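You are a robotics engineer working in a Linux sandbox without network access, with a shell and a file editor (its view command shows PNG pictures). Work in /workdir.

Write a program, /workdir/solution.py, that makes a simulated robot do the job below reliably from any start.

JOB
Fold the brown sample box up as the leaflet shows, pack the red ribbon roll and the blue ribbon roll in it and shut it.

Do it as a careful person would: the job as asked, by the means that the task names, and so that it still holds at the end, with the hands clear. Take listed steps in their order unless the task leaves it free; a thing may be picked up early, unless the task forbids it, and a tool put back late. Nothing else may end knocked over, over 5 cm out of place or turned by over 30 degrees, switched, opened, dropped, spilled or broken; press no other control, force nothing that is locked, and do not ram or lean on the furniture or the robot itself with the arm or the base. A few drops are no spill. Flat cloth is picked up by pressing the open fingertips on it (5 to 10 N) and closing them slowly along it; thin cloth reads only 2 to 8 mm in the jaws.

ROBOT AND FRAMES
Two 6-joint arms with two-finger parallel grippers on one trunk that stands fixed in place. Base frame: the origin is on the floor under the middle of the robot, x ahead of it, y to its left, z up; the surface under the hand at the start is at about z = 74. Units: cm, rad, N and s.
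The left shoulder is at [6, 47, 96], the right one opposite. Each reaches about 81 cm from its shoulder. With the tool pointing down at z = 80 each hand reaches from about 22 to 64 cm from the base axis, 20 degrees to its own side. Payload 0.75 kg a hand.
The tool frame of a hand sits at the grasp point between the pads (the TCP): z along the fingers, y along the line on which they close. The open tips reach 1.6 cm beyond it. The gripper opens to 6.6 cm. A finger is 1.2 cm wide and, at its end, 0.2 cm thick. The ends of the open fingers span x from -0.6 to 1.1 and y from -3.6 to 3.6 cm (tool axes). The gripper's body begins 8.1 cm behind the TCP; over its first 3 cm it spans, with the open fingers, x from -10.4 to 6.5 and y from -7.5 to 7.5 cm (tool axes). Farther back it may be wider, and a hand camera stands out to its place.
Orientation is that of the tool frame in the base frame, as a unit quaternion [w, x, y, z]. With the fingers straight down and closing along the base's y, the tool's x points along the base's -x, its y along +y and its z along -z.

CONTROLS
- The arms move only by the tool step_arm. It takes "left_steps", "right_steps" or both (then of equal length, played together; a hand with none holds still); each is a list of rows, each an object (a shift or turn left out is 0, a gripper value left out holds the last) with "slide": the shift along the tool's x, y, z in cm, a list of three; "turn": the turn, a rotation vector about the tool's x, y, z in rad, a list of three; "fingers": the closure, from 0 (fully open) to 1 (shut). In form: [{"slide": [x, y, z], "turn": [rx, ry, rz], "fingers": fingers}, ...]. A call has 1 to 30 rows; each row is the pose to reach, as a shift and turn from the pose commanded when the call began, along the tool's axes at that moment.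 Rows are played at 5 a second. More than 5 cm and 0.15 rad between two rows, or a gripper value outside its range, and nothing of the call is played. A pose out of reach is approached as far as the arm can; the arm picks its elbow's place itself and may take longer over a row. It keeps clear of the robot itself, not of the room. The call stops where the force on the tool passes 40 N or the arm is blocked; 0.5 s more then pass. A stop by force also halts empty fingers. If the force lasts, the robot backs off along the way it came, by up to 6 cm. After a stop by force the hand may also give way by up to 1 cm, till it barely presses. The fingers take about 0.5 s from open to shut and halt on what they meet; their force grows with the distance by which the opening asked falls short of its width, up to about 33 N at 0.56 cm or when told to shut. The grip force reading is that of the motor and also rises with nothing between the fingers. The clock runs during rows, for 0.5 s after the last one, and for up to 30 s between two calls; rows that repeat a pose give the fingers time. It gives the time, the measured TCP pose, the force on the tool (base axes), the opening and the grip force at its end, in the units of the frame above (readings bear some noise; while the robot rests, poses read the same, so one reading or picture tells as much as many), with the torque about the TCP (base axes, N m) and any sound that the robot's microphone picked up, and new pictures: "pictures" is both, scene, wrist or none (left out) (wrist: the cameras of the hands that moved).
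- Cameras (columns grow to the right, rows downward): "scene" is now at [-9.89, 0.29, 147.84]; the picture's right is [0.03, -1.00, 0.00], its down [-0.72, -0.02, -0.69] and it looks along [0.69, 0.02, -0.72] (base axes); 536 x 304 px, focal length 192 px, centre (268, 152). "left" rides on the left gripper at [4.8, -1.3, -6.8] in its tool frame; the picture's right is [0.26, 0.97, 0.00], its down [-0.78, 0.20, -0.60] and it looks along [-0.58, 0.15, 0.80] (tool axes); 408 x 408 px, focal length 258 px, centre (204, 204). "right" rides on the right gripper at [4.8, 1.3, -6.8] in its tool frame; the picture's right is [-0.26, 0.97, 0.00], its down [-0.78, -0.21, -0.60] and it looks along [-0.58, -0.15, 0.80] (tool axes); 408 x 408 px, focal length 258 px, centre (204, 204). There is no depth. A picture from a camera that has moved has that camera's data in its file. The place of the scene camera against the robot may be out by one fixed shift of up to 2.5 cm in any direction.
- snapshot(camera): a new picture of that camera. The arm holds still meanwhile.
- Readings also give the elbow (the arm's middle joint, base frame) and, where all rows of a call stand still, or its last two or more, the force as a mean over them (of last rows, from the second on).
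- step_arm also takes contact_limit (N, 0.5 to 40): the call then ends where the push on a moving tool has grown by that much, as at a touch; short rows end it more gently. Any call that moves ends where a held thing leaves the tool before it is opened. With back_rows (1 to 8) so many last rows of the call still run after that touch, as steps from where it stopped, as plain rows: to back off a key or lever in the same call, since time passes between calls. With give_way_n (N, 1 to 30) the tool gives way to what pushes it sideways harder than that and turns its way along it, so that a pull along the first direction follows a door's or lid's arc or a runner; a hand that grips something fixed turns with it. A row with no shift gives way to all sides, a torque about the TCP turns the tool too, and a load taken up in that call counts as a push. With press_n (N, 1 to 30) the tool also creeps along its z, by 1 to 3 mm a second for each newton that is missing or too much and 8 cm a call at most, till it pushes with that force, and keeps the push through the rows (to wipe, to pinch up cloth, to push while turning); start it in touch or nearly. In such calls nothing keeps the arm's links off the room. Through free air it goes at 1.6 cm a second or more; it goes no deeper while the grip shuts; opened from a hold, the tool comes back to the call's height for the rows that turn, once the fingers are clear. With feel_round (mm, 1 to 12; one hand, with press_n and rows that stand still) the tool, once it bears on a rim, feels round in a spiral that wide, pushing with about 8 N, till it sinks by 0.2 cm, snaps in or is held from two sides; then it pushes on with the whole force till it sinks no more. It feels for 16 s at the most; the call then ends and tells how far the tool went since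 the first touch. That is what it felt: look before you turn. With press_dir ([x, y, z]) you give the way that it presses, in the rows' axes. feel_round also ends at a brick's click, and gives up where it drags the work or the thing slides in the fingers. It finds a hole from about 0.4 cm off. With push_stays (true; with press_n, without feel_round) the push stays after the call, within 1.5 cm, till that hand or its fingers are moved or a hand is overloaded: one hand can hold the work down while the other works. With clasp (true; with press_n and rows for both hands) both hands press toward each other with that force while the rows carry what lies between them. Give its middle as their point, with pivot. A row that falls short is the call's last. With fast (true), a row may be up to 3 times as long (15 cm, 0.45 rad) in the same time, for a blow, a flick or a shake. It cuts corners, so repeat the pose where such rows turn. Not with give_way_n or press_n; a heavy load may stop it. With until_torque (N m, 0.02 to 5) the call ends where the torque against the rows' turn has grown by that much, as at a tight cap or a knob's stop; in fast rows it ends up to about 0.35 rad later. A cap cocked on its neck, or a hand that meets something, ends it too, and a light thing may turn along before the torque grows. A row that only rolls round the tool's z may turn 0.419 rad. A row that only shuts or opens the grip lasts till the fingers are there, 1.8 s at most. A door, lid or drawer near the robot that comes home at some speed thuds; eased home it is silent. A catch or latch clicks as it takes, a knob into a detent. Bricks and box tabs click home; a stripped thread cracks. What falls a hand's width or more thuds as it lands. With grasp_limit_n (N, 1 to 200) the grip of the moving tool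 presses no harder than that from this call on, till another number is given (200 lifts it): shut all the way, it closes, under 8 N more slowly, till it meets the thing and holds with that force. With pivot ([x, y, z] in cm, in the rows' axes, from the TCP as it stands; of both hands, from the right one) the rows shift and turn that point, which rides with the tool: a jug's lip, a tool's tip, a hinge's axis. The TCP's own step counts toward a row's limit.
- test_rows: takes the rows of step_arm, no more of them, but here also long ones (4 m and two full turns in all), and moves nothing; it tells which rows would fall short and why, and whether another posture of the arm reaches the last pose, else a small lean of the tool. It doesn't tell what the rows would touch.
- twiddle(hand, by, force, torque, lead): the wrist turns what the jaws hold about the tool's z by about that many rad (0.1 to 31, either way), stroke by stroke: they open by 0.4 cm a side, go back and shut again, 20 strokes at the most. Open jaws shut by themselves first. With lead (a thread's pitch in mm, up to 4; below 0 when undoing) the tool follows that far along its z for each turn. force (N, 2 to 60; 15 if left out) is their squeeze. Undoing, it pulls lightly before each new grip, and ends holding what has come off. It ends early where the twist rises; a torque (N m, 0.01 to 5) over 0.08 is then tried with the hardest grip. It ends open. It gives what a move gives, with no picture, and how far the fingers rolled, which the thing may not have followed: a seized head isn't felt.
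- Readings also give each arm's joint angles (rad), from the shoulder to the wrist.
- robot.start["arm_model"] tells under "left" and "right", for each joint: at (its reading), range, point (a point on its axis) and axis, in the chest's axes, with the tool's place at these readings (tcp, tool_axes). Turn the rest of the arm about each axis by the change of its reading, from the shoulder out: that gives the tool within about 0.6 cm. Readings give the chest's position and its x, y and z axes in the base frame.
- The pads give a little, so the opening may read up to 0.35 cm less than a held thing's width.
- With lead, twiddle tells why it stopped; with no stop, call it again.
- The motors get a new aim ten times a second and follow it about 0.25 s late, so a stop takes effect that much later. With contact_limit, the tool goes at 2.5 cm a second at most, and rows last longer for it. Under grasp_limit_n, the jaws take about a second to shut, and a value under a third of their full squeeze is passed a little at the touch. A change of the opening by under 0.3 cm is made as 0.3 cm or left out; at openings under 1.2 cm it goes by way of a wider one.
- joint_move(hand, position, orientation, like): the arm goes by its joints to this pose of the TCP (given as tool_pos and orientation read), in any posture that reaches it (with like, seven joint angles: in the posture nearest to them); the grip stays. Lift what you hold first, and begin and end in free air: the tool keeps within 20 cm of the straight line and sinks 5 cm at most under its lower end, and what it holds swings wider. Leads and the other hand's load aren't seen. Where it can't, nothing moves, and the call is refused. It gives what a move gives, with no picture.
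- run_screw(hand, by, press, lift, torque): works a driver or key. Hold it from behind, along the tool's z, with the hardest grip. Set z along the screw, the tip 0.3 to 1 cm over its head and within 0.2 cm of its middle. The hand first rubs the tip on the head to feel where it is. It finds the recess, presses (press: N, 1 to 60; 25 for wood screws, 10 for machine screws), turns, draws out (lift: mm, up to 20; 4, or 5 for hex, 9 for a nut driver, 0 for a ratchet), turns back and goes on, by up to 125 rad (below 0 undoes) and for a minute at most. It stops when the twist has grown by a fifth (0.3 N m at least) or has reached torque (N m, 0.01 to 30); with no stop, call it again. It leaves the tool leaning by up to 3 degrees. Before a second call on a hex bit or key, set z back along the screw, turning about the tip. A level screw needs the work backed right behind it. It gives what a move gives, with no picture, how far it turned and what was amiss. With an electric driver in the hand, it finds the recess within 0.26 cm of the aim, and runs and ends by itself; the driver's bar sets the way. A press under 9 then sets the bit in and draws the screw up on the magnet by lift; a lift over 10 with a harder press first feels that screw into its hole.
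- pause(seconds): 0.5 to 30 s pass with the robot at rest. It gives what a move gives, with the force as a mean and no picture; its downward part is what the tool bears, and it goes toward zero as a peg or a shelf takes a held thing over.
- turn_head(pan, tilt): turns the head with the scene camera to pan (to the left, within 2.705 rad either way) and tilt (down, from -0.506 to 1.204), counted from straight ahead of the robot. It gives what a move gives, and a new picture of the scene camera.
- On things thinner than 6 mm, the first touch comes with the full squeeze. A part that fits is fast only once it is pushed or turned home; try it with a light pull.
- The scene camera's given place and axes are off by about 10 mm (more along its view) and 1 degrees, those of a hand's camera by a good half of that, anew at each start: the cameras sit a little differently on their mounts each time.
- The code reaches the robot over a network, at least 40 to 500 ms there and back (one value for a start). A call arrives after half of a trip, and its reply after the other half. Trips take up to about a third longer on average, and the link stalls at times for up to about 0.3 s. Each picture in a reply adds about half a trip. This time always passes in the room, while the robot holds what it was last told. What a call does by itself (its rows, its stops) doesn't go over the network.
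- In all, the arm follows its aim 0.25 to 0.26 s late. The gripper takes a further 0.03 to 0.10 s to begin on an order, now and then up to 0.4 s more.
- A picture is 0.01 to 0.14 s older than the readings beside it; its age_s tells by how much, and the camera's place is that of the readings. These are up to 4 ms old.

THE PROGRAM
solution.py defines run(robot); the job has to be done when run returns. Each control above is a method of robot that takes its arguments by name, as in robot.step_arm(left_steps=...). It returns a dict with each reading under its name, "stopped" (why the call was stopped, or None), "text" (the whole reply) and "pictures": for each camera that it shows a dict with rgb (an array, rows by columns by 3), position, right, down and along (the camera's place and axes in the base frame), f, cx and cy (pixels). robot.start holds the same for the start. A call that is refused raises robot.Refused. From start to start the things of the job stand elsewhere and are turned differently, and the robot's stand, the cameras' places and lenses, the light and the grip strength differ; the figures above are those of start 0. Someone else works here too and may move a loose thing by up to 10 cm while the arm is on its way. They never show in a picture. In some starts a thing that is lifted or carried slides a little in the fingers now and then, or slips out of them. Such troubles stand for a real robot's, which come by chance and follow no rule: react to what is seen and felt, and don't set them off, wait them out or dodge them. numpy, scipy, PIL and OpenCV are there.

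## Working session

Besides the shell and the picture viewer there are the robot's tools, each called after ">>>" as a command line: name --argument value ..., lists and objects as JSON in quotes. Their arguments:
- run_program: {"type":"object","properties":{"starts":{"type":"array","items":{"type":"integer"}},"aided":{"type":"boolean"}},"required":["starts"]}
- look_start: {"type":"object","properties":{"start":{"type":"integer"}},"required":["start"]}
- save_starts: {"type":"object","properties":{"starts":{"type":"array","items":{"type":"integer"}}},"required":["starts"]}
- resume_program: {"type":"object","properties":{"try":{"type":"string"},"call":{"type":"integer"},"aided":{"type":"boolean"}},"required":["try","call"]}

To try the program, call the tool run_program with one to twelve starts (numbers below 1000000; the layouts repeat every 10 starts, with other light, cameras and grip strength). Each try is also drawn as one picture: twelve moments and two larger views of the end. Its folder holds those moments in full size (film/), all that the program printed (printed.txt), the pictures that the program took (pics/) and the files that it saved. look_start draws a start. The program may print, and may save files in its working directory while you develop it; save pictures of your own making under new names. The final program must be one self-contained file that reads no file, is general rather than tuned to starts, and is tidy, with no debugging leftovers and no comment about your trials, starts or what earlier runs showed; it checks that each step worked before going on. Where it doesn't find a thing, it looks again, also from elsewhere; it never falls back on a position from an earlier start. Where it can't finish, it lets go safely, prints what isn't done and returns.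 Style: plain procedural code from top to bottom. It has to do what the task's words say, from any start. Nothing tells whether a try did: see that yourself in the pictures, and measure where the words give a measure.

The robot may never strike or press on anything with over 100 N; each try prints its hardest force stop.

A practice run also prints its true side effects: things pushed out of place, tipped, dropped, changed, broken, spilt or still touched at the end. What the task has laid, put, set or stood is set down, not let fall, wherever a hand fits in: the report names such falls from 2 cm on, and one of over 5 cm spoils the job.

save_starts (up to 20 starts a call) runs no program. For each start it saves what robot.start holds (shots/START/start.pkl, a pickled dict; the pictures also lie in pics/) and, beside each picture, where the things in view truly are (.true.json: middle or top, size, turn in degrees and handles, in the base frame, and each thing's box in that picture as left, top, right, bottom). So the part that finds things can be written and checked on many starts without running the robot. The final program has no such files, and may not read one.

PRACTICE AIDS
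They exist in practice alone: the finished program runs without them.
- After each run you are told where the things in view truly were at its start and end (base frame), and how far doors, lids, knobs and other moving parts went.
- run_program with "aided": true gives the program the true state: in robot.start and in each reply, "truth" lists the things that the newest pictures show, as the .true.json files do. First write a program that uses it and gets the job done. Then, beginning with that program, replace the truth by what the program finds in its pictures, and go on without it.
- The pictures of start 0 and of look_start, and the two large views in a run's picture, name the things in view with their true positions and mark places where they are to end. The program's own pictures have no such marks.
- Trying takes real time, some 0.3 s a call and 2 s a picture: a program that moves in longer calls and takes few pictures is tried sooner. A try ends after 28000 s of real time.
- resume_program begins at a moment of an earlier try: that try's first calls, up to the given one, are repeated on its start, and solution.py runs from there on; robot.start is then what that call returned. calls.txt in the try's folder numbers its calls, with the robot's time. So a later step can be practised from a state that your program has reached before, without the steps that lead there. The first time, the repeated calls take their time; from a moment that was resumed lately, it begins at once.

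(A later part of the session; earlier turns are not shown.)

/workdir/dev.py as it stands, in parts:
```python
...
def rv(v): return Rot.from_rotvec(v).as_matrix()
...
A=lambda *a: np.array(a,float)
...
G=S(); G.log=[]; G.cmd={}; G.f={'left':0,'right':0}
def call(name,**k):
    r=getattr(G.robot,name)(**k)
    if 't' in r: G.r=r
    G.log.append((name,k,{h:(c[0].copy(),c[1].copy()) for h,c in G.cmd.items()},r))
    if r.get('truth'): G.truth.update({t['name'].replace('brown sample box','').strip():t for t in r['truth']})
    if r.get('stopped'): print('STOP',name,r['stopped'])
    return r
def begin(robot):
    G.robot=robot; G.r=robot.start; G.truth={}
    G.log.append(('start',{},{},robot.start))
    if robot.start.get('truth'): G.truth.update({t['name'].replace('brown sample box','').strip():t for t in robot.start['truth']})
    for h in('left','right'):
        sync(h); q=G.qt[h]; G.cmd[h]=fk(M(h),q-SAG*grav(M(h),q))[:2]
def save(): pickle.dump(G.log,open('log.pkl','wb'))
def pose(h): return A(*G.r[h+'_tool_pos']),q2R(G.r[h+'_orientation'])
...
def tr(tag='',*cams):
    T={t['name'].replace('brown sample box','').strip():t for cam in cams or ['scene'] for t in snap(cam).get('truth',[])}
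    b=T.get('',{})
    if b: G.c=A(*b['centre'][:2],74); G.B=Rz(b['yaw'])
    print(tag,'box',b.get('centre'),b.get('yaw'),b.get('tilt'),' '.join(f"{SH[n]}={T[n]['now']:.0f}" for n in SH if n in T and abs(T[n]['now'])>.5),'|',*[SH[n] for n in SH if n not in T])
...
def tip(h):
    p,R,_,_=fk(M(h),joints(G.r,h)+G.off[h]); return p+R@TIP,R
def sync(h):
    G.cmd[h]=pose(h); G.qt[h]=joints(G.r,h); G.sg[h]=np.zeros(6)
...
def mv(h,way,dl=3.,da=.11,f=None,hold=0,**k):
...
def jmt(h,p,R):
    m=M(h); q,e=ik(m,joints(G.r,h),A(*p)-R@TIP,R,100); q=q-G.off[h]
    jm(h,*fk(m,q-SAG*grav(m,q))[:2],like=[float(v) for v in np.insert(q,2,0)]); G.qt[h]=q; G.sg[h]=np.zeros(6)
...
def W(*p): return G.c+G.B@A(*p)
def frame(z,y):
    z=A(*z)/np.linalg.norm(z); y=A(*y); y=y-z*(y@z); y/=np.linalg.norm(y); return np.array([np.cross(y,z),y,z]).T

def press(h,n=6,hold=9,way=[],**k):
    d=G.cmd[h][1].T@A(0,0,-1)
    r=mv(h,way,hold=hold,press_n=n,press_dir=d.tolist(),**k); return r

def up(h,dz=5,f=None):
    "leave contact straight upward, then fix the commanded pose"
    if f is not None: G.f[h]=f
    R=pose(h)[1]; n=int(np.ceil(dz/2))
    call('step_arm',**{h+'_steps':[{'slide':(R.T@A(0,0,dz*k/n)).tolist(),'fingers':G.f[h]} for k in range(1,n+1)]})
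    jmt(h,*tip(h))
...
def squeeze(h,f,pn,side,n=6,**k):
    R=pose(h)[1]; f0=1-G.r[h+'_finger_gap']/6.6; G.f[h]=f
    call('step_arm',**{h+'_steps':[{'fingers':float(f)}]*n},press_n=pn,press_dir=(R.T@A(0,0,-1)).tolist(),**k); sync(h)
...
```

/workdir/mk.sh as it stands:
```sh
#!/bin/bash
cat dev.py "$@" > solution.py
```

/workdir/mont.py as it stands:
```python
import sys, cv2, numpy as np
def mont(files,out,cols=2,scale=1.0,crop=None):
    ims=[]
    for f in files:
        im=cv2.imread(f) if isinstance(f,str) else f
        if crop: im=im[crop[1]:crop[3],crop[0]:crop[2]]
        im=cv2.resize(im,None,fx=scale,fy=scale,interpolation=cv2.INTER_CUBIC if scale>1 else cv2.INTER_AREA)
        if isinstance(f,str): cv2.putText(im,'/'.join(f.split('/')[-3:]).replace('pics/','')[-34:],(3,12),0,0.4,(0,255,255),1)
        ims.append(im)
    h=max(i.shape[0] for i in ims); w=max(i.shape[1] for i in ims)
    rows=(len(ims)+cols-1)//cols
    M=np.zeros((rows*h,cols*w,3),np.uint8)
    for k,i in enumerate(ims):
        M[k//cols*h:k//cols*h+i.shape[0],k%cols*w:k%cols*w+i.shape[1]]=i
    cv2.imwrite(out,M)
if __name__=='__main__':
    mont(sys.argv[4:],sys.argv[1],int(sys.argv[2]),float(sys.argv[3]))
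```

View /workdir/start0/pics/000_scene.png

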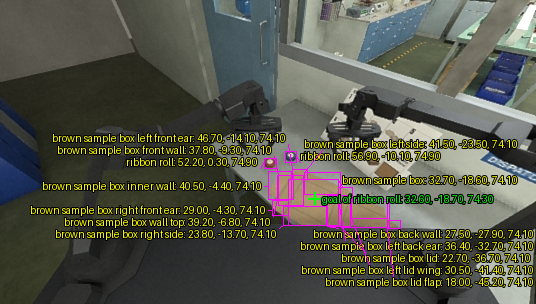

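```bash
cd /workdir; ls runs runs/013* runs/013*/film runs/013*/pics; cat runs/013*/printed.txt; cat runs/013*/calls.txt | cut -c1-200; cat e3.py; cat runs/012*/printed.txt
```

```text
runs:
002_start1
003_start1
004_start1
005_start1
006_start1
007_start1
008_start1
009_start1
010_start1
011_start1
012_start1
013_start1

runs/013_start1:
calls.txt
film
film.png
log.pkl
pics
printed.txt
solution.py

runs/013_start1/film:
00_0s.png
01_6s.png
02_12s.png
03_21s.png
04_28s.png
05_34s.png
06_40s.png
07_46s.png
08_53s.png
09_66s.png
10_70s.png
11_70s.png

runs/013_start1/pics:
000_left.json
000_left.png
000_right.json
000_right.png
000_scene.json
000_scene.png
009_scene.json
009_scene.png
016_right.json
016_right.png
019_right.json
019_right.png
023_right.json
023_right.png
026_right.json
026_right.png
028_right.json
028_right.png
032_right.json
032_right.png
035_right.json
035_right.png
037_right.json
037_right.png
043_right.json
043_right.png
044_scene.json
044_scene.png
dragged box [38.9, -3.7, 74.1] -176.0 0  | LBE IW
('pinch', 6.05, -2, 1.269, [-9.6, -8.9, 22.0]) box [39.5, -3.2, 74.1] -176.0 0 LS=1 | LBE RW FL
('roll1', 0.0, 47, 0.368, [-4.6, -2.9, 22.8]) box [43.6, -1.0, 74.1] -175.0 0 FW=1 | LBE FL
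('back', 6.45, 9, 1.084, [-6.4, -3.3, 22.4]) box [42.8, -1.6, 74.1] -175.0 0 FW=1 | LBE RW FL
('pinch2', 0.0, 7, 1.14, [-4.8, -0.9, 28.1]) box [44.5, -1.3, 74.1] -175.0 0 FW=1 | LBE RW FL
('roll2', 0.0, 44, 0.344, [-5.6, -3.2, 25.7]) box [45.4, -0.9, 74.1] -174.0 0  | LBE RW FL
('back2', 6.42, 14, 1.014, [-6.4, -4.8, 24.3]) box [44.5, -1.5, 74.1] -175.0 0 RFE=1 FW=1 | LBE RW FL
('close', 0.0, 11, 1.075, [2.2, 5.5, 20.7]) box [45.8, -1.4, 74.1] -175.0 0  | LBE RW FL
('over', 0.0, 38, 0.4, [-1.3, 2.8, 16.3]) box [45.9, -1.4, 74.1] -175.0 0  | LBE RW FL
('free', 2.6, 7, 1.279, [-2.0, -1.4, -1.3]) box [44.5, -3.3, 74.1] -176.0 0 LS=1 | LBE RW FL
end box [44.5, -3.3, 74.1] -176.0 0 LS=1 LBE=1 | RFE RW FL
1 2.2 s joint_move
2 3.8 s step_arm
3 5.9 s step_arm
4 10.9 s step_arm
5 12.2 s step_arm
6 13.2 s joint_move
7 13.4 s snapshot
8 15.8 s joint_move
9 17.5 s step_arm
10 20.9 s step_arm
11 28.0 s step_arm
12 28.3 s snapshot
13 33.9 s step_arm
14 34.2 s snapshot
15 36.8 s step_arm
16 39.7 s step_arm
17 40.0 s snapshot
18 45.6 s step_arm
19 45.8 s snapshot
20 49.4 s step_arm
21 49.6 s snapshot
22 52.5 s step_arm
23 55.1 s step_arm
24 55.3 s snapshot
25 59.4 s step_arm
26 59.6 s snapshot
27 62.5 s step_arm
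28 62.7 s snapshot
29 64.3 s step_arm
30 66.5 s step_arm
31 68.0 s step_arm
32 69.0 s joint_move
33 69.2 s snapshot
34 69.6 s snapshot
def run(robot):
    begin(robot)
    try:
        for h,s in (('left',1),('right',-1)):
            jmt(h,(38,14*s+4,80),ori(-90*s,-20))
            for f in (0,.25,.5,.75,1,0):
                mv(h,[],f=f,hold=4); snap(h); print(h,f,G.r[h+'_finger_gap'])
            jmt(h,(35,35*s,95),ori(0,0))
        jmt('left',(40,22,88),ori(-90,45))
        for f in (0,1):
          for yaw in (0,90,180):
            jmt('right',(43,-3,89),ori(yaw,0)); mv('right',[],f=f,hold=4); snap('left')
    finally: save()
hover l tip [ 9.71 -1.91  0.6 ] err [ 0.01  0.09 -0.1 ] F [-1.2  0.1  2.6] gap 6.6 q5 0.546
pressed l tip [ 9.73 -1.86  0.27] err [ 0.03  0.14 -0.43] F [ 3.9 -8.1 16.8] gap 6.6 q5 0.534
 box [46.0, 3.9, 74.1] -178.0 0  | LW FL
pinched l tip [ 9.76 -1.83  0.26] err [-0.04  0.18 -0.44] F [ 3.  -6.1 15.5] gap 6.15 q5 0.536
6.5
(15, 8, [5.8], np.float64(-1.2)) l tip [ 9.66 -1.65  0.53] err [0. 0. 0.] F [ 6.1 -8.1 15. ] gap 6.12 q5 0.62
(15, 8, [12.2], np.float64(-6.3)) l tip [ 9.56 -1.58  0.85] err [0. 0. 0.] F [ 2.4 -5.3 14.9] gap 6.08 q5 0.731
(15, 8, [0.2], np.float64(-11.0)) l tip [ 9.02 -1.62  0.86] err [0. 0. 0.] F [-3.7  1.1 12.7] gap 3.7 q5 0.834
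released box [46.3, 3.3, 74.2] -177.0 0  | LW FL
hover l tip [10.67 -2.    0.33] err [ 0.97  0.   -0.37] F [-0.1 -0.6  5.6] gap 6.6 q5 0.569
pressed l tip [10.45 -1.65  0.22] err [ 0.75  0.35 -0.48] F [  9.  -15.1  27.3] gap 6.6 q5 0.546
 box [46.6, 2.9, 74.1] -177.0 0  | LW FL
pinched l tip [10.27 -1.78  0.3 ] err [ 0.29  0.63 -0.4 ] F [ 4.7 -8.4 22.5] gap 5.22 q5 0.539
12.1
(25, 14, [5.1], np.float64(-1.0)) l tip [10.23 -1.67  0.44] err [0. 0. 0.] F [  7.  -12.6  26.4] gap 5.2 q5 0.63
(25, 14, [10.7], np.float64(-6.1)) l tip [10.14 -1.6   0.74] err [0. 0. 0.] F [  7.5 -13.8  29.2] gap 5.17 q5 0.737
(25, 14, [15.9], np.float64(-10.8)) l tip [10.08 -1.59  0.96] err [0. 0. 0.] F [  7.  -10.6  26.7] gap 5.15 q5 0.836
(25, 14, [24.8], np.float64(-21.4)) l tip [10.17 -1.5   1.34] err [0. 0. 0.] F [  6.6 -10.2  25.5] gap 4.7 q5 1.061
(25, 14, [33.9], np.float64(-31.2)) l tip [ 9.95 -1.57  1.6 ] err [0. 0. 0.] F [  5.8 -11.8  30.5] gap 4.7 q5 1.267
released box [46.6, 2.4, 74.1] -177.0 0 RS=12 | LW FL
```

```bash
cd /workdir; python3 mont.py v/m.png 3 1.0 runs/013_start1/pics/016_right.png runs/013_start1/pics/019_right.png runs/013_start1/pics/026_right.png; python3 mont.py v/m2.png 2 1.0 runs/013_start1/film/03_21s.png runs/013_start1/film/04_28s.png runs/013_start1/film/05_34s.png runs/013_start1/film/06_40s.png
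```

```text
(no output)
```

View /workdir/v/m.png

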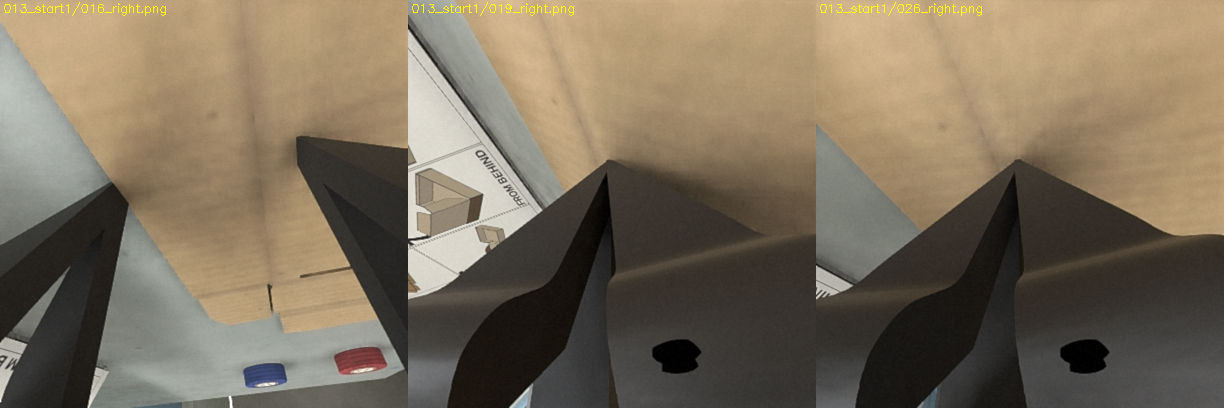

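View /workdir/v/m2.png

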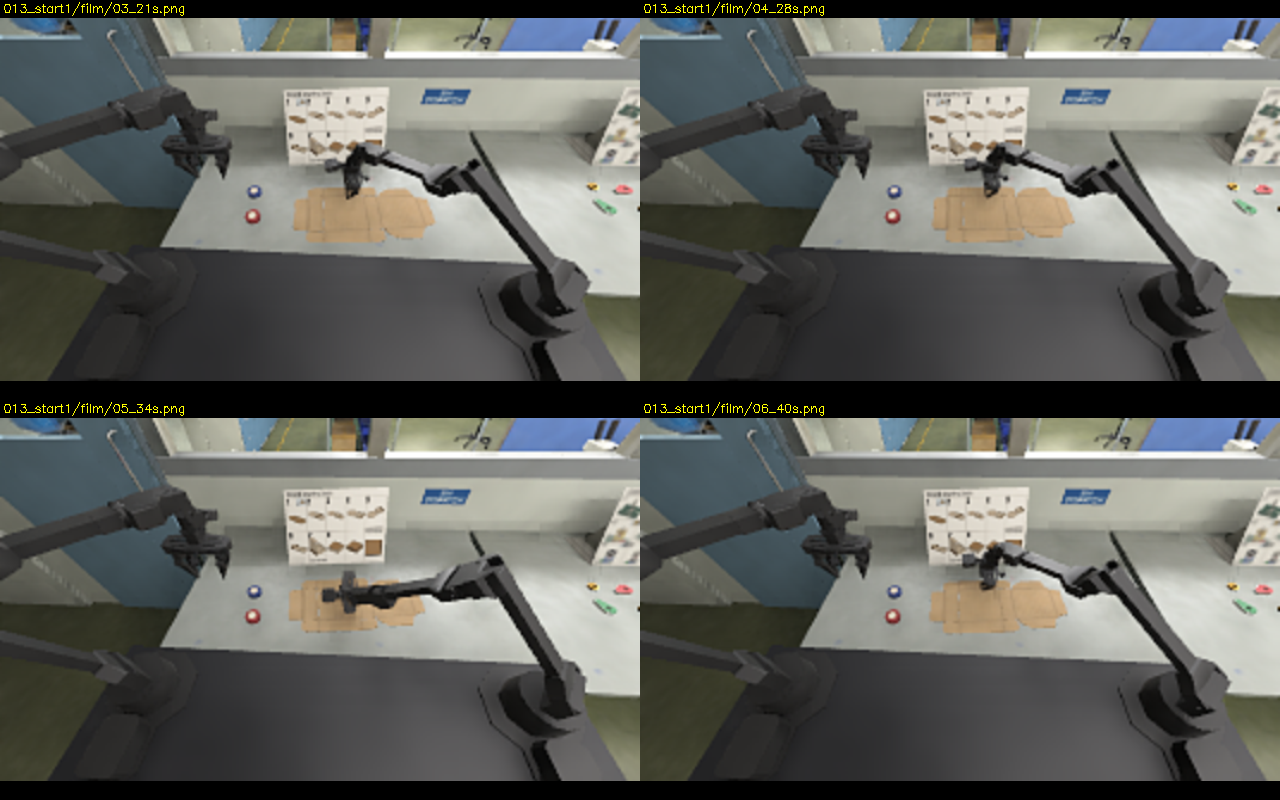

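```bash
cd /workdir; for n in 007 008 009 010 011 012; do echo == $n; sed -n '/^def run/,$p' runs/${n}_start1/solution.py | cut -c1-220 | head -40; done | head -150
```

```text
== 007
def run(robot):
    begin(robot)
    try:
        for h,s in (('left',1),('right',-1)):
            jmt(h,(38,14*s+4,80),ori(-90*s,-20))
            for f in (0,.25,.5,.75,1,0):
                mv(h,[],f=f,hold=4); snap(h); print(h,f,G.r[h+'_finger_gap'])
            jmt(h,(35,35*s,95),ori(0,0))
        jmt('left',(40,22,88),ori(-90,45))
        for f in (0,1):
          for yaw in (0,90,180):
            jmt('right',(43,-3,89),ori(yaw,0)); mv('right',[],f=f,hold=4); snap('left')
    finally: save()
== 008
def run(robot):
    begin(robot)
    try:
        G.B=Rz(-178);G.c=A(45.9,3.9,74)
        h='right'; R=ori(60,30)
        jmt(h,W(0,6,8),R); mv(h,[(W(0,6,1.2),R)],f=1,dl=1.5); rept(h)
        press(h,8,push_stays=True); rept(h); tr('held')
        h='left'; R=G.B@Ry(8)@frame((0,0,-1),(-1,0,0))
        c=lambda x,z,R=R: (W(x,-3,z)+3.3*R[:,1],R)
        jmt(h,*c(14,8)); rept(h)
        mv(h,[c(13.4,1)],dl=1.5); rept(h)
        for z in (.5,.3,.15,0.): mv(h,[c(13.4,z)]); rept(h,z)
        tr('pre','left')
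        for x in (12.9,12.6,12.3,12.1): mv(h,[c(x,0)]); rept(h,x)
        tr('pushed','left')
        for a in (5,10,20,30,45,60,75,90):
            mv(h,[c(7.6+4.7*np.cos(np.radians(a)),4.7*np.sin(np.radians(a)))],dl=.3); rept(h,a); tr(a,'left')
        snap('right')
        mv(h,[c(14,5)]); tr('released','left')
    finally: save()
== 009
def run(robot):
    begin(robot)
    try:
        G.B=Rz(-178);G.c=A(45.9,3.9,74)
        h='right'; R=ori(60,30)
        jmt(h,W(0,6,8),R); mv(h,[(W(0,6,1.2),R)],f=1,dl=1.5)
        press(h,12,push_stays=True); rept(h); tr('held')
        h='left'
        for tilt,pre in ((8,1.0),(25,.6),(25,1.2),(40,.6),(40,1.2)):
            R=G.B@Ry(tilt)@frame((0,0,-1),(-1,0,0))
            c=lambda x,z: (W(x,-3,z)+3.3*R[:,1],R)
            mv(h,[c(14.5,5)]); mv(h,[c(13.4,1)],dl=1.5)
            z0=.2*np.sin(np.radians(tilt))
            mv(h,[c(13.4,z0-.1)],dl=.3); rept(h,'down')
            mv(h,[c(12.7-pre,z0-.05)],dl=.2); rept(h,'push')
            r=5.1-pre
            for a in (8,16,30):
                mv(h,[c(7.6+r*np.cos(np.radians(a)),z0+5*np.sin(np.radians(a)))],dl=.15); rept(h,a); tr((tilt,pre,a),'left')
            if G.truth['right side']['now']>10: break
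        for a in (45,60,75,90):
            mv(h,[c(7.6+4.*np.cos(np.radians(a)),z0+4.*np.sin(np.radians(a)))],dl=.3); tr(a,'left')
        snap('right')
        mv(h,[c(14,5)]); tr('released','left')
    finally: save()
== 010
def run(robot):
    begin(robot)
    try:
        G.B=Rz(-178);G.c=A(45.9,3.9,74)
        h='right'; R=ori(60,30)
        jmt(h,W(0,6,8),R); mv(h,[(W(0,6,1.2),R)],f=1,dl=1.5)
        press(h,12,push_stays=True); rept(h); tr('held')
        h='left'; jmt(h,W(11,-3,8),G.B@Ry(8)@frame((0,0,-1),(-1,0,0)))
        for tilt,pre in ((8,1.0),(25,.6),(25,1.2),(40,.6),(40,1.2)):
            R=G.B@Ry(tilt)@frame((0,0,-1),(-1,0,0))
            c=lambda x,z: (W(x,-3,z)+3.3*R[:,1],R)
            mv(h,[c(14.5,5)]); mv(h,[c(13.4,1)],dl=1.5)
            z0=.2*np.sin(np.radians(tilt))
            mv(h,[c(13.4,z0-.1)],dl=.3); rept(h,'down')
            mv(h,[c(12.7-pre,z0-.05)],dl=.2); rept(h,'push')
            r=5.1-pre
            for a in (8,16,30):
                mv(h,[c(7.6+r*np.cos(np.radians(a)),z0+5*np.sin(np.radians(a)))],dl=.15); rept(h,a); tr((tilt,pre,a),'left')
            if G.truth['right side']['now']>10: break
        for a in (45,60,75,90):
            mv(h,[c(7.6+4.*np.cos(np.radians(a)),z0+4.*np.sin(np.radians(a)))],dl=.3); tr(a,'left')
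        snap('right')
        mv(h,[c(14,5)]); tr('released','left')
    finally: save()
== 011
def run(robot):
    begin(robot)
    try:
        G.B=Rz(-178);G.c=A(45.9,3.9,74)
        h='right'; R=ori(60,28)
        jmt(h,W(0,2,8),R); mv(h,[(W(0,2,1.2),R)],f=1,dl=1.5)
        press(h,24,push_stays=True); rept(h); tr('held')
        h='left'; jmt(h,W(11,-3,8),G.B@Ry(8)@frame((0,0,-1),(-1,0,0)))
        for tilt,pre,mode in ((15,1.5,'slow'),(15,1.5,'fast'),(15,2.5,'fast')):
            R=G.B@Ry(tilt)@frame((0,.15,-1),(-1,0,0))
            c=lambda x,z: (W(x,-3,z)+3.3*R[:,1],R)
            mv(h,[c(14.5,4)]); mv(h,[c(13.4,1)],dl=1.5)
            z0=.2*np.sin(np.radians(tilt))+.07
            mv(h,[c(13.4,z0-.1)],dl=.3); rept(h,'down')
            mv(h,[c(12.7-pre,z0-.05)],dl=.2); rept(h,'push')
            if mode=='slow':
                for z in (.1,.2,.3,.4,.5,.6,.8):
                    mv(h,[c(12.7-pre,z0+z)]); rept(h,ang('right side'))
            else:
                mv(h,[c(12.7-pre,z0+1.8)]); rept(h,ang('right side'))
            tr(mode,'left')
            if G.truth['right side']['now']>10: break
        mv(h,[c(14,5)]); tr('released','left')
    finally: save()
== 012
def run(robot):
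    begin(robot)
    try:
        G.B=Rz(-178);G.c=A(45.9,3.9,74)
        h='left'; R0=G.B@frame((0,.3,-1),(-1,0,0)); ax=G.B[:,1]
        jmt(h,W(11,-3,8),R0)
        for pn,gl in ((15,8),(25,14),(28,25)):
            R=rv(ax*np.radians(3))@R0
            mv(h,[(W(9.7,-2,4),R)],f=0); mv(h,[(W(9.7,-2,.7),R)],dl=1.5); rept(h,'hover')
            press(h,pn,hold=12); rept(h,'pressed'); tr('','left')
            press(h,pn,hold=8,f=1,grasp_limit_n=gl); rept(h,'pinched'); print(G.r['left_grip_force'])
            for a in (5,5,5,10,10):
                p0,Rc=G.cmd[h]; gap=G.r['left_finger_gap']
                piv=A(.39,gap/2,1.6); w=Rc.T@(-ax)*np.radians(a)
                st=[{'turn':(w*k/5).tolist()} for k in range(1,6)]
                call('step_arm',left_steps=st,pivot=piv.tolist(),press_n=pn,press_dir=(pose(h)[1].T@A(0,0,-1)).tolist())
                sync(h); an=ang('right side'); rept(h,(pn,gl,an,np.degrees(np.arcsin(tip(h)[1][2,1])).round(1)))
                if not an or an[0]<1.5: break
            mv(h,[],f=0,hold=3); p,R=tip(h); mv(h,[(p+A(0,0,4),R)]); tr('released','left')
            if G.truth['right side']['now']>10: break
    finally: save()
```

```bash
cd /workdir; for n in 008 009 010; do echo == $n; cut -c1-170 runs/${n}_start1/printed.txt | head -40; done
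```

```text
== 008
 r tip [0.24 6.05 1.08] err [ 0.24  0.05 -0.12] F [5.  4.3 2.9] gap 0.0 q5 0.454
 r tip [-0.19  5.63  0.89] err [-0.19 -0.37 -0.31] F [ 8.   6.4 10.9] gap 0.0 q5 0.429
held box [46.3, 4.4, 74.1] -178.0 0  | LBE FL
 l tip [10.81 -3.11  8.91] err [ 0.08 -0.11  0.45] F [ 4.6 -7.7  1.4] gap 6.6 q5 0.997
 l tip [10.25 -3.11  1.26] err [ 0.11 -0.11 -0.2 ] F [ 2.9 -4.   2.7] gap 6.6 q5 0.838
0.5 l tip [10.17 -3.02  0.83] err [ 0.04 -0.02 -0.13] F [ 0.7 -1.6  3. ] gap 6.6 q5 0.824
0.3 l tip [10.21 -3.07  0.59] err [ 0.07 -0.07 -0.17] F [ 2.9 -4.3  3.4] gap 6.6 q5 0.822
0.15 l tip [10.18 -3.01  0.59] err [ 0.05 -0.01 -0.02] F [ 0.6 -0.8  2.3] gap 6.6 q5 0.819
0.0 l tip [10.15 -2.93  0.5 ] err [0.01 0.07 0.04] F [-0.1 -0.1  5.5] gap 6.6 q5 0.813
pre box [46.4, 4.4, 74.1] -178.0 0  | LFE FL
12.9 l tip [ 9.64 -3.05  0.55] err [ 0.01 -0.05  0.09] F [ 4.6 -6.8  2.8] gap 6.6 q5 0.833
12.6 l tip [ 9.5  -2.9   0.48] err [0.17 0.1  0.03] F [ 5.9 -7.1  2.9] gap 6.6 q5 0.838
12.3 l tip [ 9.43 -2.8   0.56] err [0.4 0.2 0.1] F [ 5.9 -7.8  2.7] gap 6.6 q5 0.843
12.1 l tip [ 9.37 -2.84  0.47] err [0.54 0.16 0.01] F [ 6.8 -7.7  4.1] gap 6.6 q5 0.845
pushed box [46.4, 4.4, 74.1] -178.0 0  | LFE FL
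5 l tip [ 9.42 -2.97  0.76] err [ 0.4   0.03 -0.11] F [-5.3  9.2 -3.6] gap 6.6 q5 0.846
5 box [46.4, 4.5, 74.1] -178.0 0  | LFE FL
10 l tip [ 9.34 -3.12  0.96] err [ 0.38 -0.12 -0.31] F [-2.7  5.8 -4.5] gap 6.6 q5 0.855
10 box [46.4, 4.5, 74.1] -178.0 0  | LFE FL
20 l tip [ 8.87 -2.82  2.19] err [0.13 0.18 0.12] F [-1.   0.8 -4.5] gap 6.6 q5 0.866
20 box [46.4, 4.5, 74.1] -178.0 0  | LFE FL
30 l tip [ 8.53 -2.88  2.81] err [ 0.12  0.12 -0.  ] F [ 1.3 -0.4 -3. ] gap 6.6 q5 0.895
30 box [46.5, 4.5, 74.1] -178.0 0  | LFE FL
45 l tip [ 7.81 -3.    3.77] err [ 0.15 -0.   -0.02] F [-0.1  0.9 -5.2] gap 6.6 q5 0.929
45 box [46.5, 4.5, 74.1] -178.0 0  | LFE FL
60 l tip [ 6.76 -2.99  4.52] err [ 0.08  0.01 -0.01] F [ 5.5 -6.9  1.8] gap 6.6 q5 0.955
60 box [46.5, 4.5, 74.1] -178.0 0  | LFE FL
75 l tip [ 5.7  -2.95  5.06] err [0.15 0.06 0.06] F [ 6.4 -7.7  1.8] gap 6.6 q5 0.984
75 box [46.5, 4.5, 74.1] -178.0 0  | LFE FL
90 l tip [ 4.45 -2.94  5.23] err [0.12 0.06 0.07] F [ 6.4 -7.8  1.1] gap 6.6 q5 1.011
90 box [46.5, 4.5, 74.1] -178.0 0  | LFE FL
released box [46.5, 4.5, 74.1] -178.0 0  | LFE FL
== 009
 r tip [-0.35  5.45  0.85] err [-0.35 -0.55 -0.35] F [ 8.3  6.8 14.1] gap 0.0 q5 0.421
held box [46.5, 4.5, 74.1] -178.0 0  | LBE LW
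Traceback (most recent call last):
  File "solution.py", line 141, in run
    mv(h,[c(14.5,5)]); mv(h,[c(13.4,1)],dl=1.5)
    ~~^^^^^^^^^^^^^^^
  File "solution.py", line 106, in mv
    rows=plan(h,way,dl,da) if way else [(G.cmd[h],G.qt[h],G.sg[h])]
         ~~~~^^^^^^^^^^^^^
  File "solution.py", line 98, in plan
    m=M(h); q=G.qt[h]; out=[]; sg=G.sg[h]
              ~~~~^^^
KeyError: 'left'
== 010
 r tip [-0.41  5.52  0.97] err [-0.41 -0.48 -0.23] F [ 7.6  6.1 13.1] gap 0.0 q5 0.428
held box [46.5, 4.5, 74.1] -178.0 0  | LBE LW
down l tip [10.02 -2.82  0.49] err [-0.12  0.18  0.1 ] F [ 3.8 -4.9  4.5] gap 6.6 q5 0.822
push l tip [ 9.33 -2.59  0.49] err [0.89 0.41 0.05] F [ 9.1 -8.9  6.7] gap 6.6 q5 0.85
8 l tip [ 8.53 -2.99  1.11] err [ 0.13  0.01 -0.07] F [ 0.   0.1 -4.4] gap 6.6 q5 0.862
(8, 1.0, 8) box [46.7, 4.7, 74.1] -178.0 0 RS=1 | LW FL
16 l tip [ 8.41 -2.97  1.71] err [ 0.13  0.03 -0.15] F [ 2.   0.  -4.5] gap 6.6 q5 0.876
(8, 1.0, 16) box [46.7, 4.7, 74.1] -178.0 0 RS=1 | LW FL
30 l tip [ 7.94 -2.9   3.04] err [0.05 0.1  0.06] F [ 0.6 -0.2 -4.2] gap 6.6 q5 0.906
(8, 1.0, 30) box [46.7, 4.7, 74.1] -178.0 0 RS=1 | LFE FL
down l tip [10.3  -2.87  1.54] err [-0.11  0.13  0.16] F [ 3.8 -6.3  4.6] gap 6.6 q5 0.684
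push l tip [ 9.88 -2.55  1.51] err [0.77 0.45 0.08] F [ 6.8 -6.   5.9] gap 6.6 q5 0.689
8 l tip [ 9.13 -2.97  2.04] err [ 0.07  0.03 -0.13] F [-0.4 -0.4 -4.9] gap 6.6 q5 0.707
(25, 0.6, 8) box [46.8, 4.7, 74.1] -178.0 0 RS=1 | LW FL
16 l tip [ 8.96 -2.95  2.81] err [ 0.03  0.05 -0.04] F [-0.1 -0.1 -5.1] gap 6.6 q5 0.719
(25, 0.6, 16) box [46.8, 4.7, 74.1] -178.0 0 RS=1 | LFE FL
30 l tip [ 8.49 -2.94  3.91] err [-0.02  0.06 -0.07] F [-0.5  1.4 -3.5] gap 6.6 q5 0.738
(25, 0.6, 30) box [46.8, 4.8, 74.1] -178.0 0 RS=1 | LFE FL
down l tip [10.36 -2.78  1.57] err [-0.05  0.22  0.2 ] F [ 4.1 -6.5  5.8] gap 6.6 q5 0.679
push l tip [ 9.59 -2.42  1.49] err [1.08 0.58 0.06] F [ 9.2 -8.   6. ] gap 6.6 q5 0.689
8 l tip [ 8.95 -2.43  2.16] err [ 0.48  0.57 -0.02] F [-0.8  6.5 -4.1] gap 6.6 q5 0.703
(25, 1.2, 8) box [47.2, 4.8, 74.1] -179.0 0 RS=1 | LW FL
16 l tip [ 8.35 -2.92  2.84] err [-0.01  0.13 -0.02] F [-0.4  1.4 -5.1] gap 6.6 q5 0.709
(25, 1.2, 16) box [47.2, 4.8, 74.1] -179.0 0 RS=1 | LFE FL
30 l tip [ 8.14 -2.92  3.86] err [ 0.15  0.13 -0.12] F [ 0.1 -0.8 -6. ] gap 6.6 q5 0.731
(25, 1.2, 30) box [47.2, 4.8, 74.1] -179.0 0 RS=1 | LFE FL
down l tip [10.78 -2.74  2.3 ] err [-0.09  0.27  0.15] F [ 3.2 -5.4  6.6] gap 6.6 q5 0.71
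push l tip [10.31 -2.27  2.36] err [0.74 0.73 0.16] F [ 4.1 -6.6  3.6] gap 6.6 q5 0.709
8 l tip [ 9.32 -2.91  3.13] err [-0.21  0.09  0.18] F [-2.3  4.4 -5.4] gap 6.6 q5 0.712
(40, 0.6, 8) box [47.2, 4.8, 74.1] -179.0 0 RS=1 | LW FL
16 l tip [ 9.4  -3.    3.58] err [-0.    0.   -0.04] F [-0.5  2.  -4.8] gap 6.6 q5 0.721
(40, 0.6, 16) box [47.2, 4.8, 74.1] -179.0 0 RS=1 | LFE FL
30 l tip [ 9.02 -2.94  4.73] err [ 0.05  0.06 -0.01] F [-0.2  0.  -5.5] gap 6.6 q5 0.73
(40, 0.6, 30) box [47.2, 4.8, 74.1] -179.0 0 RS=1 | LFE FL
down l tip [10.8  -2.85  2.29] err [-0.07  0.16  0.14] F [ 4.  -6.9  7.5] gap 6.6 q5 0.714
push l tip [10.02 -2.15  2.34] err [1.05 0.85 0.14] F [ 9.5 -9.5  9.8] gap 6.6 q5 0.7
8 l tip [ 9.83 -2.58  2.5 ] err [ 0.9   0.42 -0.44] F [ 3.7  0.9 -4.5] gap 6.6 q5 0.712
(40, 1.2, 8) box [47.4, 4.8, 74.1] 180.0 0 RS=2 | LFE FL
16 l tip [ 8.99 -3.08  3.4 ] err [ 0.17 -0.04 -0.22] F [-2.5  6.4 -5.3] gap 6.6 q5 0.714
(40, 1.2, 16) box [47.4, 4.8, 74.1] 180.0 0  | LW FL
```

```bash
cd /workdir; cat > e5.py <<'EOF'
def turn(h,ax,deg,py,pn,step=1.,hold=0,**k):
    R=pose(h)[1]; n=max(1,int(np.ceil(abs(deg)/step))); w=R.T@ax*np.radians(deg)
    st=[{'turn':(w*i/n).tolist()} for i in range(1,n+1)]; st+=st[-1:]*hold
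    r=call('step_arm',**{h+'_steps':st},pivot=[.39,py,1.6],press_n=pn,press_dir=(R.T@A(0,0,-1)).tolist(),**k); sync(h); return r
def run(robot):
    begin(robot)
    try:
        tr('start'); h='right'; hp=(-7.6,2); o=(-1,0); width=5; beta=10
        o=G.B@A(*o,0); hp=W(*hp,0); ax=np.cross(o,A(0,0,1)); sh=A(6,47 if h=='left' else -47,0)
        al=ax*np.sign(ax@(hp-sh)); z=A(0,0,-1)*np.cos(np.radians(beta))+al*np.sin(np.radians(beta))
        R0=frame(z,o)
        if R0[:,0]@al>0: R0=frame(z,-o)
        side=-np.sign(R0[:,1]@o); R=rv(-ax*np.radians(9))@R0
        gap=6.6; mid=hp+o*(width+.7-gap/2)
        def st(t):
            p,R=tip(h); g=G.r[h+'_finger_gap']; pi=p+side*R[:,1]*(g/2); po=p-side*R[:,1]*g/2
            T={t['name'].replace('brown sample box','').strip():t for t in G.r.get('truth',[])}
            print(t,'tilt %.1f'%np.degrees(np.arcsin(-side*R[2,1])),'gap',g,'gf',G.r[h+'_grip_force'],'in %.2f %.2f out %.2f %.2f'%((pi-hp)@o,pi[2]-74,(po-hp)@o,po[2]-74),'Fo %.1f Fz %.1f M %.2f'%(A(*G.r[h+'_force'])@o,G.r[h+'_force'][2],A(*G.r[h+'_moment'])@ax),'LS',T.get('left side',{}).get('now') if G.r.get('pictures') else '', T.get('',{}).get('centre') if G.r.get('pictures') else '')
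        jmt(h,mid+A(0,0,7),R); mv(h,[(mid+A(0,0,1.2),R)],f=0,dl=1.5); st('hover')
        press(h,15,hold=8); sync(h); st('press')
        for i in range(8): turn(h,ax,1.5,0,15,hold=2); st('v')
        for i in range(5): turn(h,ax,-1.5,0,15,hold=2); st('v')
        turn(h,ax,1.5,0,25,hold=5); st('p25')
        squeeze(h,1,25,side,8,grasp_limit_n=12,pictures='wrist'); st('pinch')
        for i in range(9):
            turn(h,ax,3,side*(G.r[h+'_finger_gap']/2+.1),25,pictures='wrist'); st('roll')
            if G.r[h+'_finger_gap']<3: break
    finally: save()
EOF
./mk.sh e5.py
```

```text
(no output)
```

>>> resume_program --try "013_start1" --call 6 --aided true

```text
start 1: the program ran to its end; ended at 53 s after 21 calls; force stops 0; side effects: wj box is still touched; picture: runs/014_start1/film.png
truly, at the start (base frame, cm): brown sample box middle [45.9, 3.9, 74.1], turned -178.0 degrees; ribbon roll middle [35.3, 30.0, 74.9], turned -91.0 degrees; brown sample box inside top [45.9, 3.8, 74.3], turned -178.0 degrees; ribbon roll middle [47.2, 32.2, 74.9], turned -73.0 degrees; brown sample box right front ear middle [35.4, 14.3, 74.1], turned to -0.0 degrees (shut 90.0, open 0.0); brown sample box inner wall middle [45.3, 20.1, 74.1], turned to 0.0 degrees (shut 90.0, open 0.0); brown sample box wall top middle [45.4, 17.3, 74.1], turned to -0.0 degrees (shut 90.0, open 0.0); brown sample box front wall middle [45.5, 14.6, 74.1], turned to -0.0 degrees (shut 90.0, open 0.0); brown sample box lid flap middle [47.2, -26.4, 74.1], turned to 0.0 degrees (shut 90.0, open 0.0); brown sample box right side middle [35.8, 3.5, 74.1], turned to -0.0 degrees (shut 90.0, open 0.0); brown sample box left front ear middle [55.6, 15.1, 74.1], turned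 to -0.0 degrees (shut 90.0, open 0.0); loom cam middle [45.8, -99.5, 74.6], turned 25.0 degrees
truly, at the end (base frame, cm): brown sample box middle [41.2, -2.1, 74.1], turned -175.0 degrees; ribbon roll middle [35.3, 30.0, 74.9], turned -91.0 degrees; brown sample box inside top [41.3, -2.3, 74.3], turned -175.0 degrees; ribbon roll middle [47.2, 32.2, 74.9], turned -73.0 degrees; brown sample box left side middle [51.3, -1.3, 74.2], turned to 0.3 degrees (shut 90.0, open 0.0); brown sample box left back ear middle [52.2, -11.8, 74.2], turned to 0.4 degrees (shut 90.0, open 0.0); brown sample box back wall middle [42.1, -12.7, 74.2], turned to 0.1 degrees (shut 90.0, open 0.0); brown sample box left front ear middle [50.4, 9.4, 74.1], turned to -0.0 degrees (shut 90.0, open 0.0); brown sample box front wall middle [40.4, 8.5, 74.2], turned to 0.9 degrees (shut 90.0, open 0.0); brown sample box wall top middle [40.1, 11.3, 74.2], turned to -0.0 degrees (shut 90.0, open 0.0); brown sample box right side middle [31.2, -2.9, 74.2], turned to 0.4 degrees (shut 90.0, open 0.0); brown sample box left lid wing middle [52.0, -22.3, 74.2], turned to 0.0 degrees (shut 90.0, open 0.0); brown sample box right back ear middle [32.1, -13.5, 74.2], turned to 0.2 degrees (shut 90.0, open 0.0); brown sample box lid middle [43.0, -22.8, 74.2], turned to -0.1 degrees (shut 90.0, open 0.0); brown sample box inner wall middle [39.9, 14.0, 74.3], turned to -0.0 degrees (shut 90.0, open 0.0); brown sample box right front ear middle [30.3, 7.8, 74.2], turned to -0.0 degrees (shut 90.0, open 0.0)
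truly, parts that move: brown sample box right front ear turns from 90 (shut) to 0 (open) degrees: -0 at the start, -0 to -0 on the way, -0 at the end; brown sample box inner wall turns from 90 (shut) to 0 (open) degrees: 0 at the start, 0 to 0 on the way, -0 at the end; brown sample box wall top turns from 90 (shut) to 0 (open) degrees: -0 at the start, -0 to -0 on the way, -0 at the end; brown sample box front wall turns from 90 (shut) to 0 (open) degrees: -0 at the start, -0 to 0.9 on the way, 0.9 at the end; brown sample box lid flap turns from 90 (shut) to 0 (open) degrees: 0 at the start, 0 to 0 on the way, 0 at the end; brown sample box right side turns from 90 (shut) to 0 (open) degrees: -0 at the start, -0 to 0.4 on the way, 0.4 at the end; brown sample box left front ear turns from 90 (shut) to 0 (open) degrees: -0 at the start, -0 to -0 on the way, -0 at the end; brown sample box back wall turns from 90 (shut) to 0 (open) degrees: -0 at the start, -0 to 0.2 on the way, 0.1 at the end
start box [38.9, -3.7, 74.1] -176.0 0  | LBE IW
UNREACH right [49.02 -5.   75.2 ] 0.11
hover tilt -7.2 gap 6.6 gf 0.0 in -0.90 3.61 out 5.65 2.79 Fo 1.5 Fz 1.7 M -0.07 LS  
press tilt -7.5 gap 6.6 gf 0.1 in -1.12 1.48 out 5.43 0.61 Fo -6.3 Fz 2.2 M -0.07 LS  
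v tilt -6.3 gap 6.4 gf 0.1 in -0.90 1.23 out 5.46 0.52 Fo -2.5 Fz 17.2 M 0.13 LS  
v tilt -5.0 gap 6.4 gf 0.1 in -0.98 1.03 out 5.40 0.47 Fo -0.1 Fz 16.9 M 0.16 LS  
v tilt -3.6 gap 6.4 gf 0.2 in -0.94 0.87 out 5.44 0.47 Fo -0.7 Fz 16.5 M 0.16 LS  
v tilt -1.5 gap 6.6 gf 0.2 in -0.76 0.81 out 5.84 0.64 Fo 0.5 Fz 16.8 M -0.87 LS  
v tilt 0.1 gap 6.6 gf 0.1 in -0.62 0.85 out 5.97 0.86 Fo -3.8 Fz 16.9 M -0.81 LS  
v tilt 1.9 gap 6.6 gf 0.1 in -0.72 0.73 out 5.87 0.95 Fo 2.7 Fz 16.6 M -0.81 LS  
v tilt 3.4 gap 6.6 gf 0.5 in -0.62 0.80 out 5.97 1.20 Fo 2.4 Fz 18.2 M -0.81 LS  
v tilt 5.0 gap 6.6 gf 0.1 in -0.58 0.73 out 5.99 1.30 Fo 1.7 Fz 17.5 M -0.85 LS  
v tilt 4.3 gap 6.6 gf 0.1 in -0.55 0.71 out 6.03 1.20 Fo -8.5 Fz 15.8 M -0.36 LS  
v tilt 2.6 gap 6.6 gf 0.1 in -0.48 0.78 out 6.11 1.08 Fo -7.9 Fz 16.2 M -0.33 LS  
v tilt 1.2 gap 6.6 gf 0.1 in -0.51 0.80 out 6.09 0.94 Fo -4.6 Fz 15.9 M -0.51 LS  
v tilt -0.5 gap 6.6 gf 0.0 in -0.52 0.82 out 6.08 0.77 Fo -8.6 Fz 15.6 M -0.35 LS  
v tilt -1.8 gap 6.6 gf 0.0 in -0.55 0.82 out 6.05 0.61 Fo -6.2 Fz 16.2 M -0.35 LS  
p25 tilt -0.7 gap 6.6 gf 0.3 in -0.38 0.77 out 6.22 0.70 Fo -6.8 Fz 25.7 M -1.13 LS  
pinch tilt -0.3 gap 5.95 gf 10.3 in 0.00 0.82 out 5.95 0.79 Fo -12.6 Fz 24.4 M -0.75 LS 0.5 [39.7, -3.0, 74.1]
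roll tilt 2.8 gap 5.15 gf 3.4 in 0.36 0.77 out 5.50 1.02 Fo 0.3 Fz 26.4 M -1.03 LS 0.3 [40.1, -2.7, 74.1]
roll tilt 6.2 gap 2.77 gf 1.8 in 1.36 0.72 out 4.11 1.02 Fo -6.7 Fz 24.6 M -0.42 LS 0.3 [41.1, -2.2, 74.1]
```

```bash
cd /workdir; cat > e5.py <<'EOF'
def turn(h,ax,deg,py,pn,step=1.,hold=0,**k):
    R=pose(h)[1]; n=max(1,int(np.ceil(abs(deg)/step))); w=R.T@ax*np.radians(deg)
    st=[{'turn':(w*i/n).tolist()} for i in range(1,n+1)]; st+=st[-1:]*hold
    r=call('step_arm',**{h+'_steps':st},pivot=[.39,py,1.6],press_n=pn,press_dir=(R.T@A(0,0,-1)).tolist(),**k); sync(h); return r
def trial(h,hp,o,width,beta,pn,gl,name,top=20):
        o=G.B@A(*o,0); hp=W(*hp,0); ax=np.cross(o,A(0,0,1)); sh=A(6,47 if h=='left' else -47,0)
        al=ax*np.sign(ax@(hp-sh)); z=A(0,0,-1)*np.cos(np.radians(beta))+al*np.sin(np.radians(beta))
        R0=frame(z,o)
        if R0[:,0]@al>0: R0=frame(z,-o)
        side=-np.sign(R0[:,1]@o); R=rv(-ax*np.radians(8))@R0
        gap=6.6; mid=hp+o*(width+.5-gap/2)
        def st(t):
            p,R=tip(h); g=G.r[h+'_finger_gap']; pi=p+side*R[:,1]*(g/2); po=p-side*R[:,1]*g/2
            T={t['name'].replace('brown sample box','').strip():t for t in G.r.get('truth',[])}
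            a=T.get(name,{}).get('now',0) if G.r.get('pictures') else -1
            print(t,'tilt %.1f'%np.degrees(np.arcsin(-side*R[2,1])),'gap',g,'gf',G.r[h+'_grip_force'],'in %.2f %.2f out %.2f %.2f'%((pi-hp)@o,pi[2]-74,(po-hp)@o,po[2]-74),'Fz %.1f M %.2f'%(G.r[h+'_force'][2],A(*G.r[h+'_moment'])@ax),'ang',a)
            return a
        jmt(h,mid+A(0,0,4),R); mv(h,[(mid+A(0,0,1.2),R)],f=0,dl=1.5)
        press(h,pn,hold=12); sync(h); st('press')
        turn(h,ax,9,-side*3.4,pn,step=.4,until_torque=.5); st('level')
        squeeze(h,1,pn,side,8,grasp_limit_n=gl,pictures='wrist'); st('pinch')
        for i in range(9):
            turn(h,ax,3,side*(G.r[h+'_finger_gap']/2+.1),pn,pictures='wrist'); a=st('roll')
            if G.r[h+'_finger_gap']<4.5 or a>top: break
        squeeze(h,0,5,side,3); up(h,4); tr('end',h)
def run(robot):
    begin(robot)
    try:
        tr('start')
        for pn,gl in ((28,8),(28,12),(28,16)):
            print('---',pn,gl); trial('right',(-7.6,2),(-1,0),5,10,pn,gl,'left side',15)
    finally: save()
EOF
./mk.sh e5.py
```

```text
(no output)
```

>>> resume_program --try "013_start1" --call 6 --aided true

```text
start 1: the program ran to its end; ended at 74 s after 31 calls; force stops 2, the hardest at 40 N; side effects: none; picture: runs/015_start1/film.png
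truly, at the start (base frame, cm): brown sample box middle [45.9, 3.9, 74.1], turned -178.0 degrees; ribbon roll middle [35.3, 30.0, 74.9], turned -91.0 degrees; brown sample box inside top [45.9, 3.8, 74.3], turned -178.0 degrees; ribbon roll middle [47.2, 32.2, 74.9], turned -73.0 degrees; brown sample box right front ear middle [35.4, 14.3, 74.1], turned to -0.0 degrees (shut 90.0, open 0.0); brown sample box inner wall middle [45.3, 20.1, 74.1], turned to 0.0 degrees (shut 90.0, open 0.0); brown sample box wall top middle [45.4, 17.3, 74.1], turned to -0.0 degrees (shut 90.0, open 0.0); brown sample box front wall middle [45.5, 14.6, 74.1], turned to -0.0 degrees (shut 90.0, open 0.0); brown sample box lid flap middle [47.2, -26.4, 74.1], turned to 0.0 degrees (shut 90.0, open 0.0); brown sample box right side middle [35.8, 3.5, 74.1], turned to -0.0 degrees (shut 90.0, open 0.0); brown sample box left front ear middle [55.6, 15.1, 74.1], turned to -0.0 degrees (shut 90.0, open 0.0); loom cam middle [45.8, -99.5, 74.6], turned 25.0 degrees
truly, at the end (base frame, cm): brown sample box middle [28.2, -3.3, 74.2], turned -176.0 degrees; ribbon roll middle [35.3, 30.0, 74.9], turned -91.0 degrees; brown sample box inside top [28.2, -3.5, 74.3], turned -176.0 degrees; ribbon roll middle [47.2, 32.2, 74.9], turned -73.0 degrees; brown sample box left side middle [38.3, -2.5, 74.2], turned to -0.0 degrees (shut 90.0, open 0.0); brown sample box left back ear middle [39.1, -13.1, 74.2], turned to 1.2 degrees (shut 90.0, open 0.0); brown sample box left front ear middle [37.5, 8.2, 74.2], turned to 0.4 degrees (shut 90.0, open 0.0); brown sample box back wall middle [29.0, -13.9, 74.2], turned to 0.0 degrees (shut 90.0, open 0.0); brown sample box front wall middle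 [27.4, 7.3, 74.2], turned to 0.0 degrees (shut 90.0, open 0.0); brown sample box left lid wing middle [38.8, -23.6, 74.2], turned to 0.1 degrees (shut 90.0, open 0.0); brown sample box wall top middle [27.2, 10.1, 74.2], turned to -0.0 degrees (shut 90.0, open 0.0); brown sample box inner wall middle [27.0, 12.8, 74.2], turned to 0.0 degrees (shut 90.0, open 0.0); brown sample box lid middle [29.7, -24.0, 74.2], turned to -0.0 degrees (shut 90.0, open 0.0); brown sample box right lid wing middle [20.7, -24.9, 74.2], turned to 0.2 degrees (shut 90.0, open 0.0); brown sample box lid flap middle [30.5, -33.6, 74.2], turned to 0.0 degrees (shut 90.0, open 0.0); box leaflet middle [75.4, 0.4, 87.3], turned -85.0 degrees
truly, parts that move: brown sample box right front ear turns from 90 (shut) to 0 (open) degrees: -0 at the start, -0 to 0.2 on the way, 0.2 at the end; brown sample box inner wall turns from 90 (shut) to 0 (open) degrees: 0 at the start, 0 to 0 on the way, 0 at the end; brown sample box wall top turns from 90 (shut) to 0 (open) degrees: -0 at the start, -0 to -0 on the way, -0 at the end; brown sample box front wall turns from 90 (shut) to 0 (open) degrees: -0 at the start, -0 to 0.3 on the way, 0 at the end; brown sample box lid flap turns from 90 (shut) to 0 (open) degrees: 0 at the start, 0 to 0 on the way, 0 at the end; brown sample box right side turns from 90 (shut) to 0 (open) degrees: -0 at the start, -0 to 0.3 on the way, 0.3 at the end; brown sample box left front ear turns from 90 (shut) to 0 (open) degrees: -0 at the start, -0 to 0.4 on the way, 0.4 at the end; brown sample box back wall turns from 90 (shut) to 0 (open) degrees: 0 at the start, 0 to 0.1 on the way, 0 at the end
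start box [38.9, -3.7, 74.1] -176.0 0  | IW FL
--- 28 8
press tilt -7.4 gap 6.53 gf 0.1 in -1.29 1.39 out 5.18 0.54 Fz 10.0 M 0.23 ang -1
STOP step_arm stopped in row 16 (right hand): the torque grew by the amount asked; the commanded pose is now the measured one
level tilt -1.9 gap 6.6 gf 0.0 in -0.92 0.77 out 5.68 0.55 Fz 0.7 M 0.04 ang -1
pinch tilt 0.5 gap 0.0 gf 23.5 in 3.62 0.86 out 3.62 0.86 Fz 24.6 M -0.18 ang -0.1
roll tilt 3.6 gap 0.0 gf 23.0 in 3.98 0.77 out 3.98 0.77 Fz 26.2 M -0.26 ang -0.1
end box [36.0, -3.7, 74.2] -176.0 0  | LBE RW FL
--- 28 12
STOP step_arm stopped in row 9 (right hand): the force on the tool passed its limit at 40 N (the readings are from after the stop); the commanded pose is now the measured one
press tilt -8.3 gap 6.53 gf 0.0 in -0.94 1.38 out 5.52 0.44 Fz 2.9 M 0.18 ang -1
STOP step_arm stopped in row 15 (right hand): the torque grew by the amount asked; the commanded pose is now the measured one
level tilt -2.2 gap 6.25 gf 0.1 in 0.24 0.82 out 6.49 0.58 Fz 1.5 M 0.09 ang -1
pinch tilt 0.2 gap 0.0 gf 0.1 in 4.57 0.82 out 4.57 0.82 Fz 24.7 M -0.20 ang -0.2
roll tilt 3.5 gap 0.0 gf 0.0 in 4.99 0.80 out 4.99 0.80 Fz 26.4 M -0.25 ang -0.3
end box [32.3, -3.5, 74.2] -176.0 0  | LBE RW FL
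--- 28 16
STOP step_arm stopped in row 8 (right hand): the force on the tool passed its limit at 40 N (the readings are from after the stop); the commanded pose is now the measured one
press tilt -8.5 gap 6.58 gf 0.1 in -1.21 1.42 out 5.30 0.45 Fz 0.6 M 0.10 ang -1
STOP step_arm stopped in row 16 (right hand): the torque grew by the amount asked; the commanded pose is now the measured one
level tilt -1.7 gap 6.28 gf 0.1 in -0.27 0.74 out 6.01 0.56 Fz 1.7 M -0.06 ang -1
pinch tilt -0.4 gap 0.07 gf 0.0 in 3.63 0.70 out 3.70 0.70 Fz 27.1 M -0.18 ang -0.2
roll tilt 3.1 gap 0.07 gf 0.1 in 4.22 0.79 out 4.29 0.79 Fz 28.4 M -0.19 ang -0.3
end box [28.2, -3.3, 74.2] -176.0 0  | LBE FL
```

```bash
cd /workdir; python3 - <<'EOF'
s=open('e5.py').read()
s=s.replace("""        press(h,pn,hold=12); sync(h); st('press')
        turn(h,ax,9,-side*3.4,pn,step=.4,until_torque=.5); st('level')
""","""        press(h,10,hold=8); sync(h); turn(h,ax,.1,0,pn,hold=5); st('press'); m0=A(*G.r[h+'_moment'])@ax
        for i in range(12):
            turn(h,ax,.8,-side*3.4,pn,hold=1); st('level')
            if A(*G.r[h+'_moment'])@ax<m0-.035*pn: break
""").replace("np.radians(8))@R0","np.radians(7))@R0").replace("width+.5-gap/2","width+.3-gap/2").replace("((28,8),(28,12),(28,16))","((26,9),(26,14))")
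open('e5.py','w').write(s)
EOF
./mk.sh e5.py
```

```text
(no output)
```

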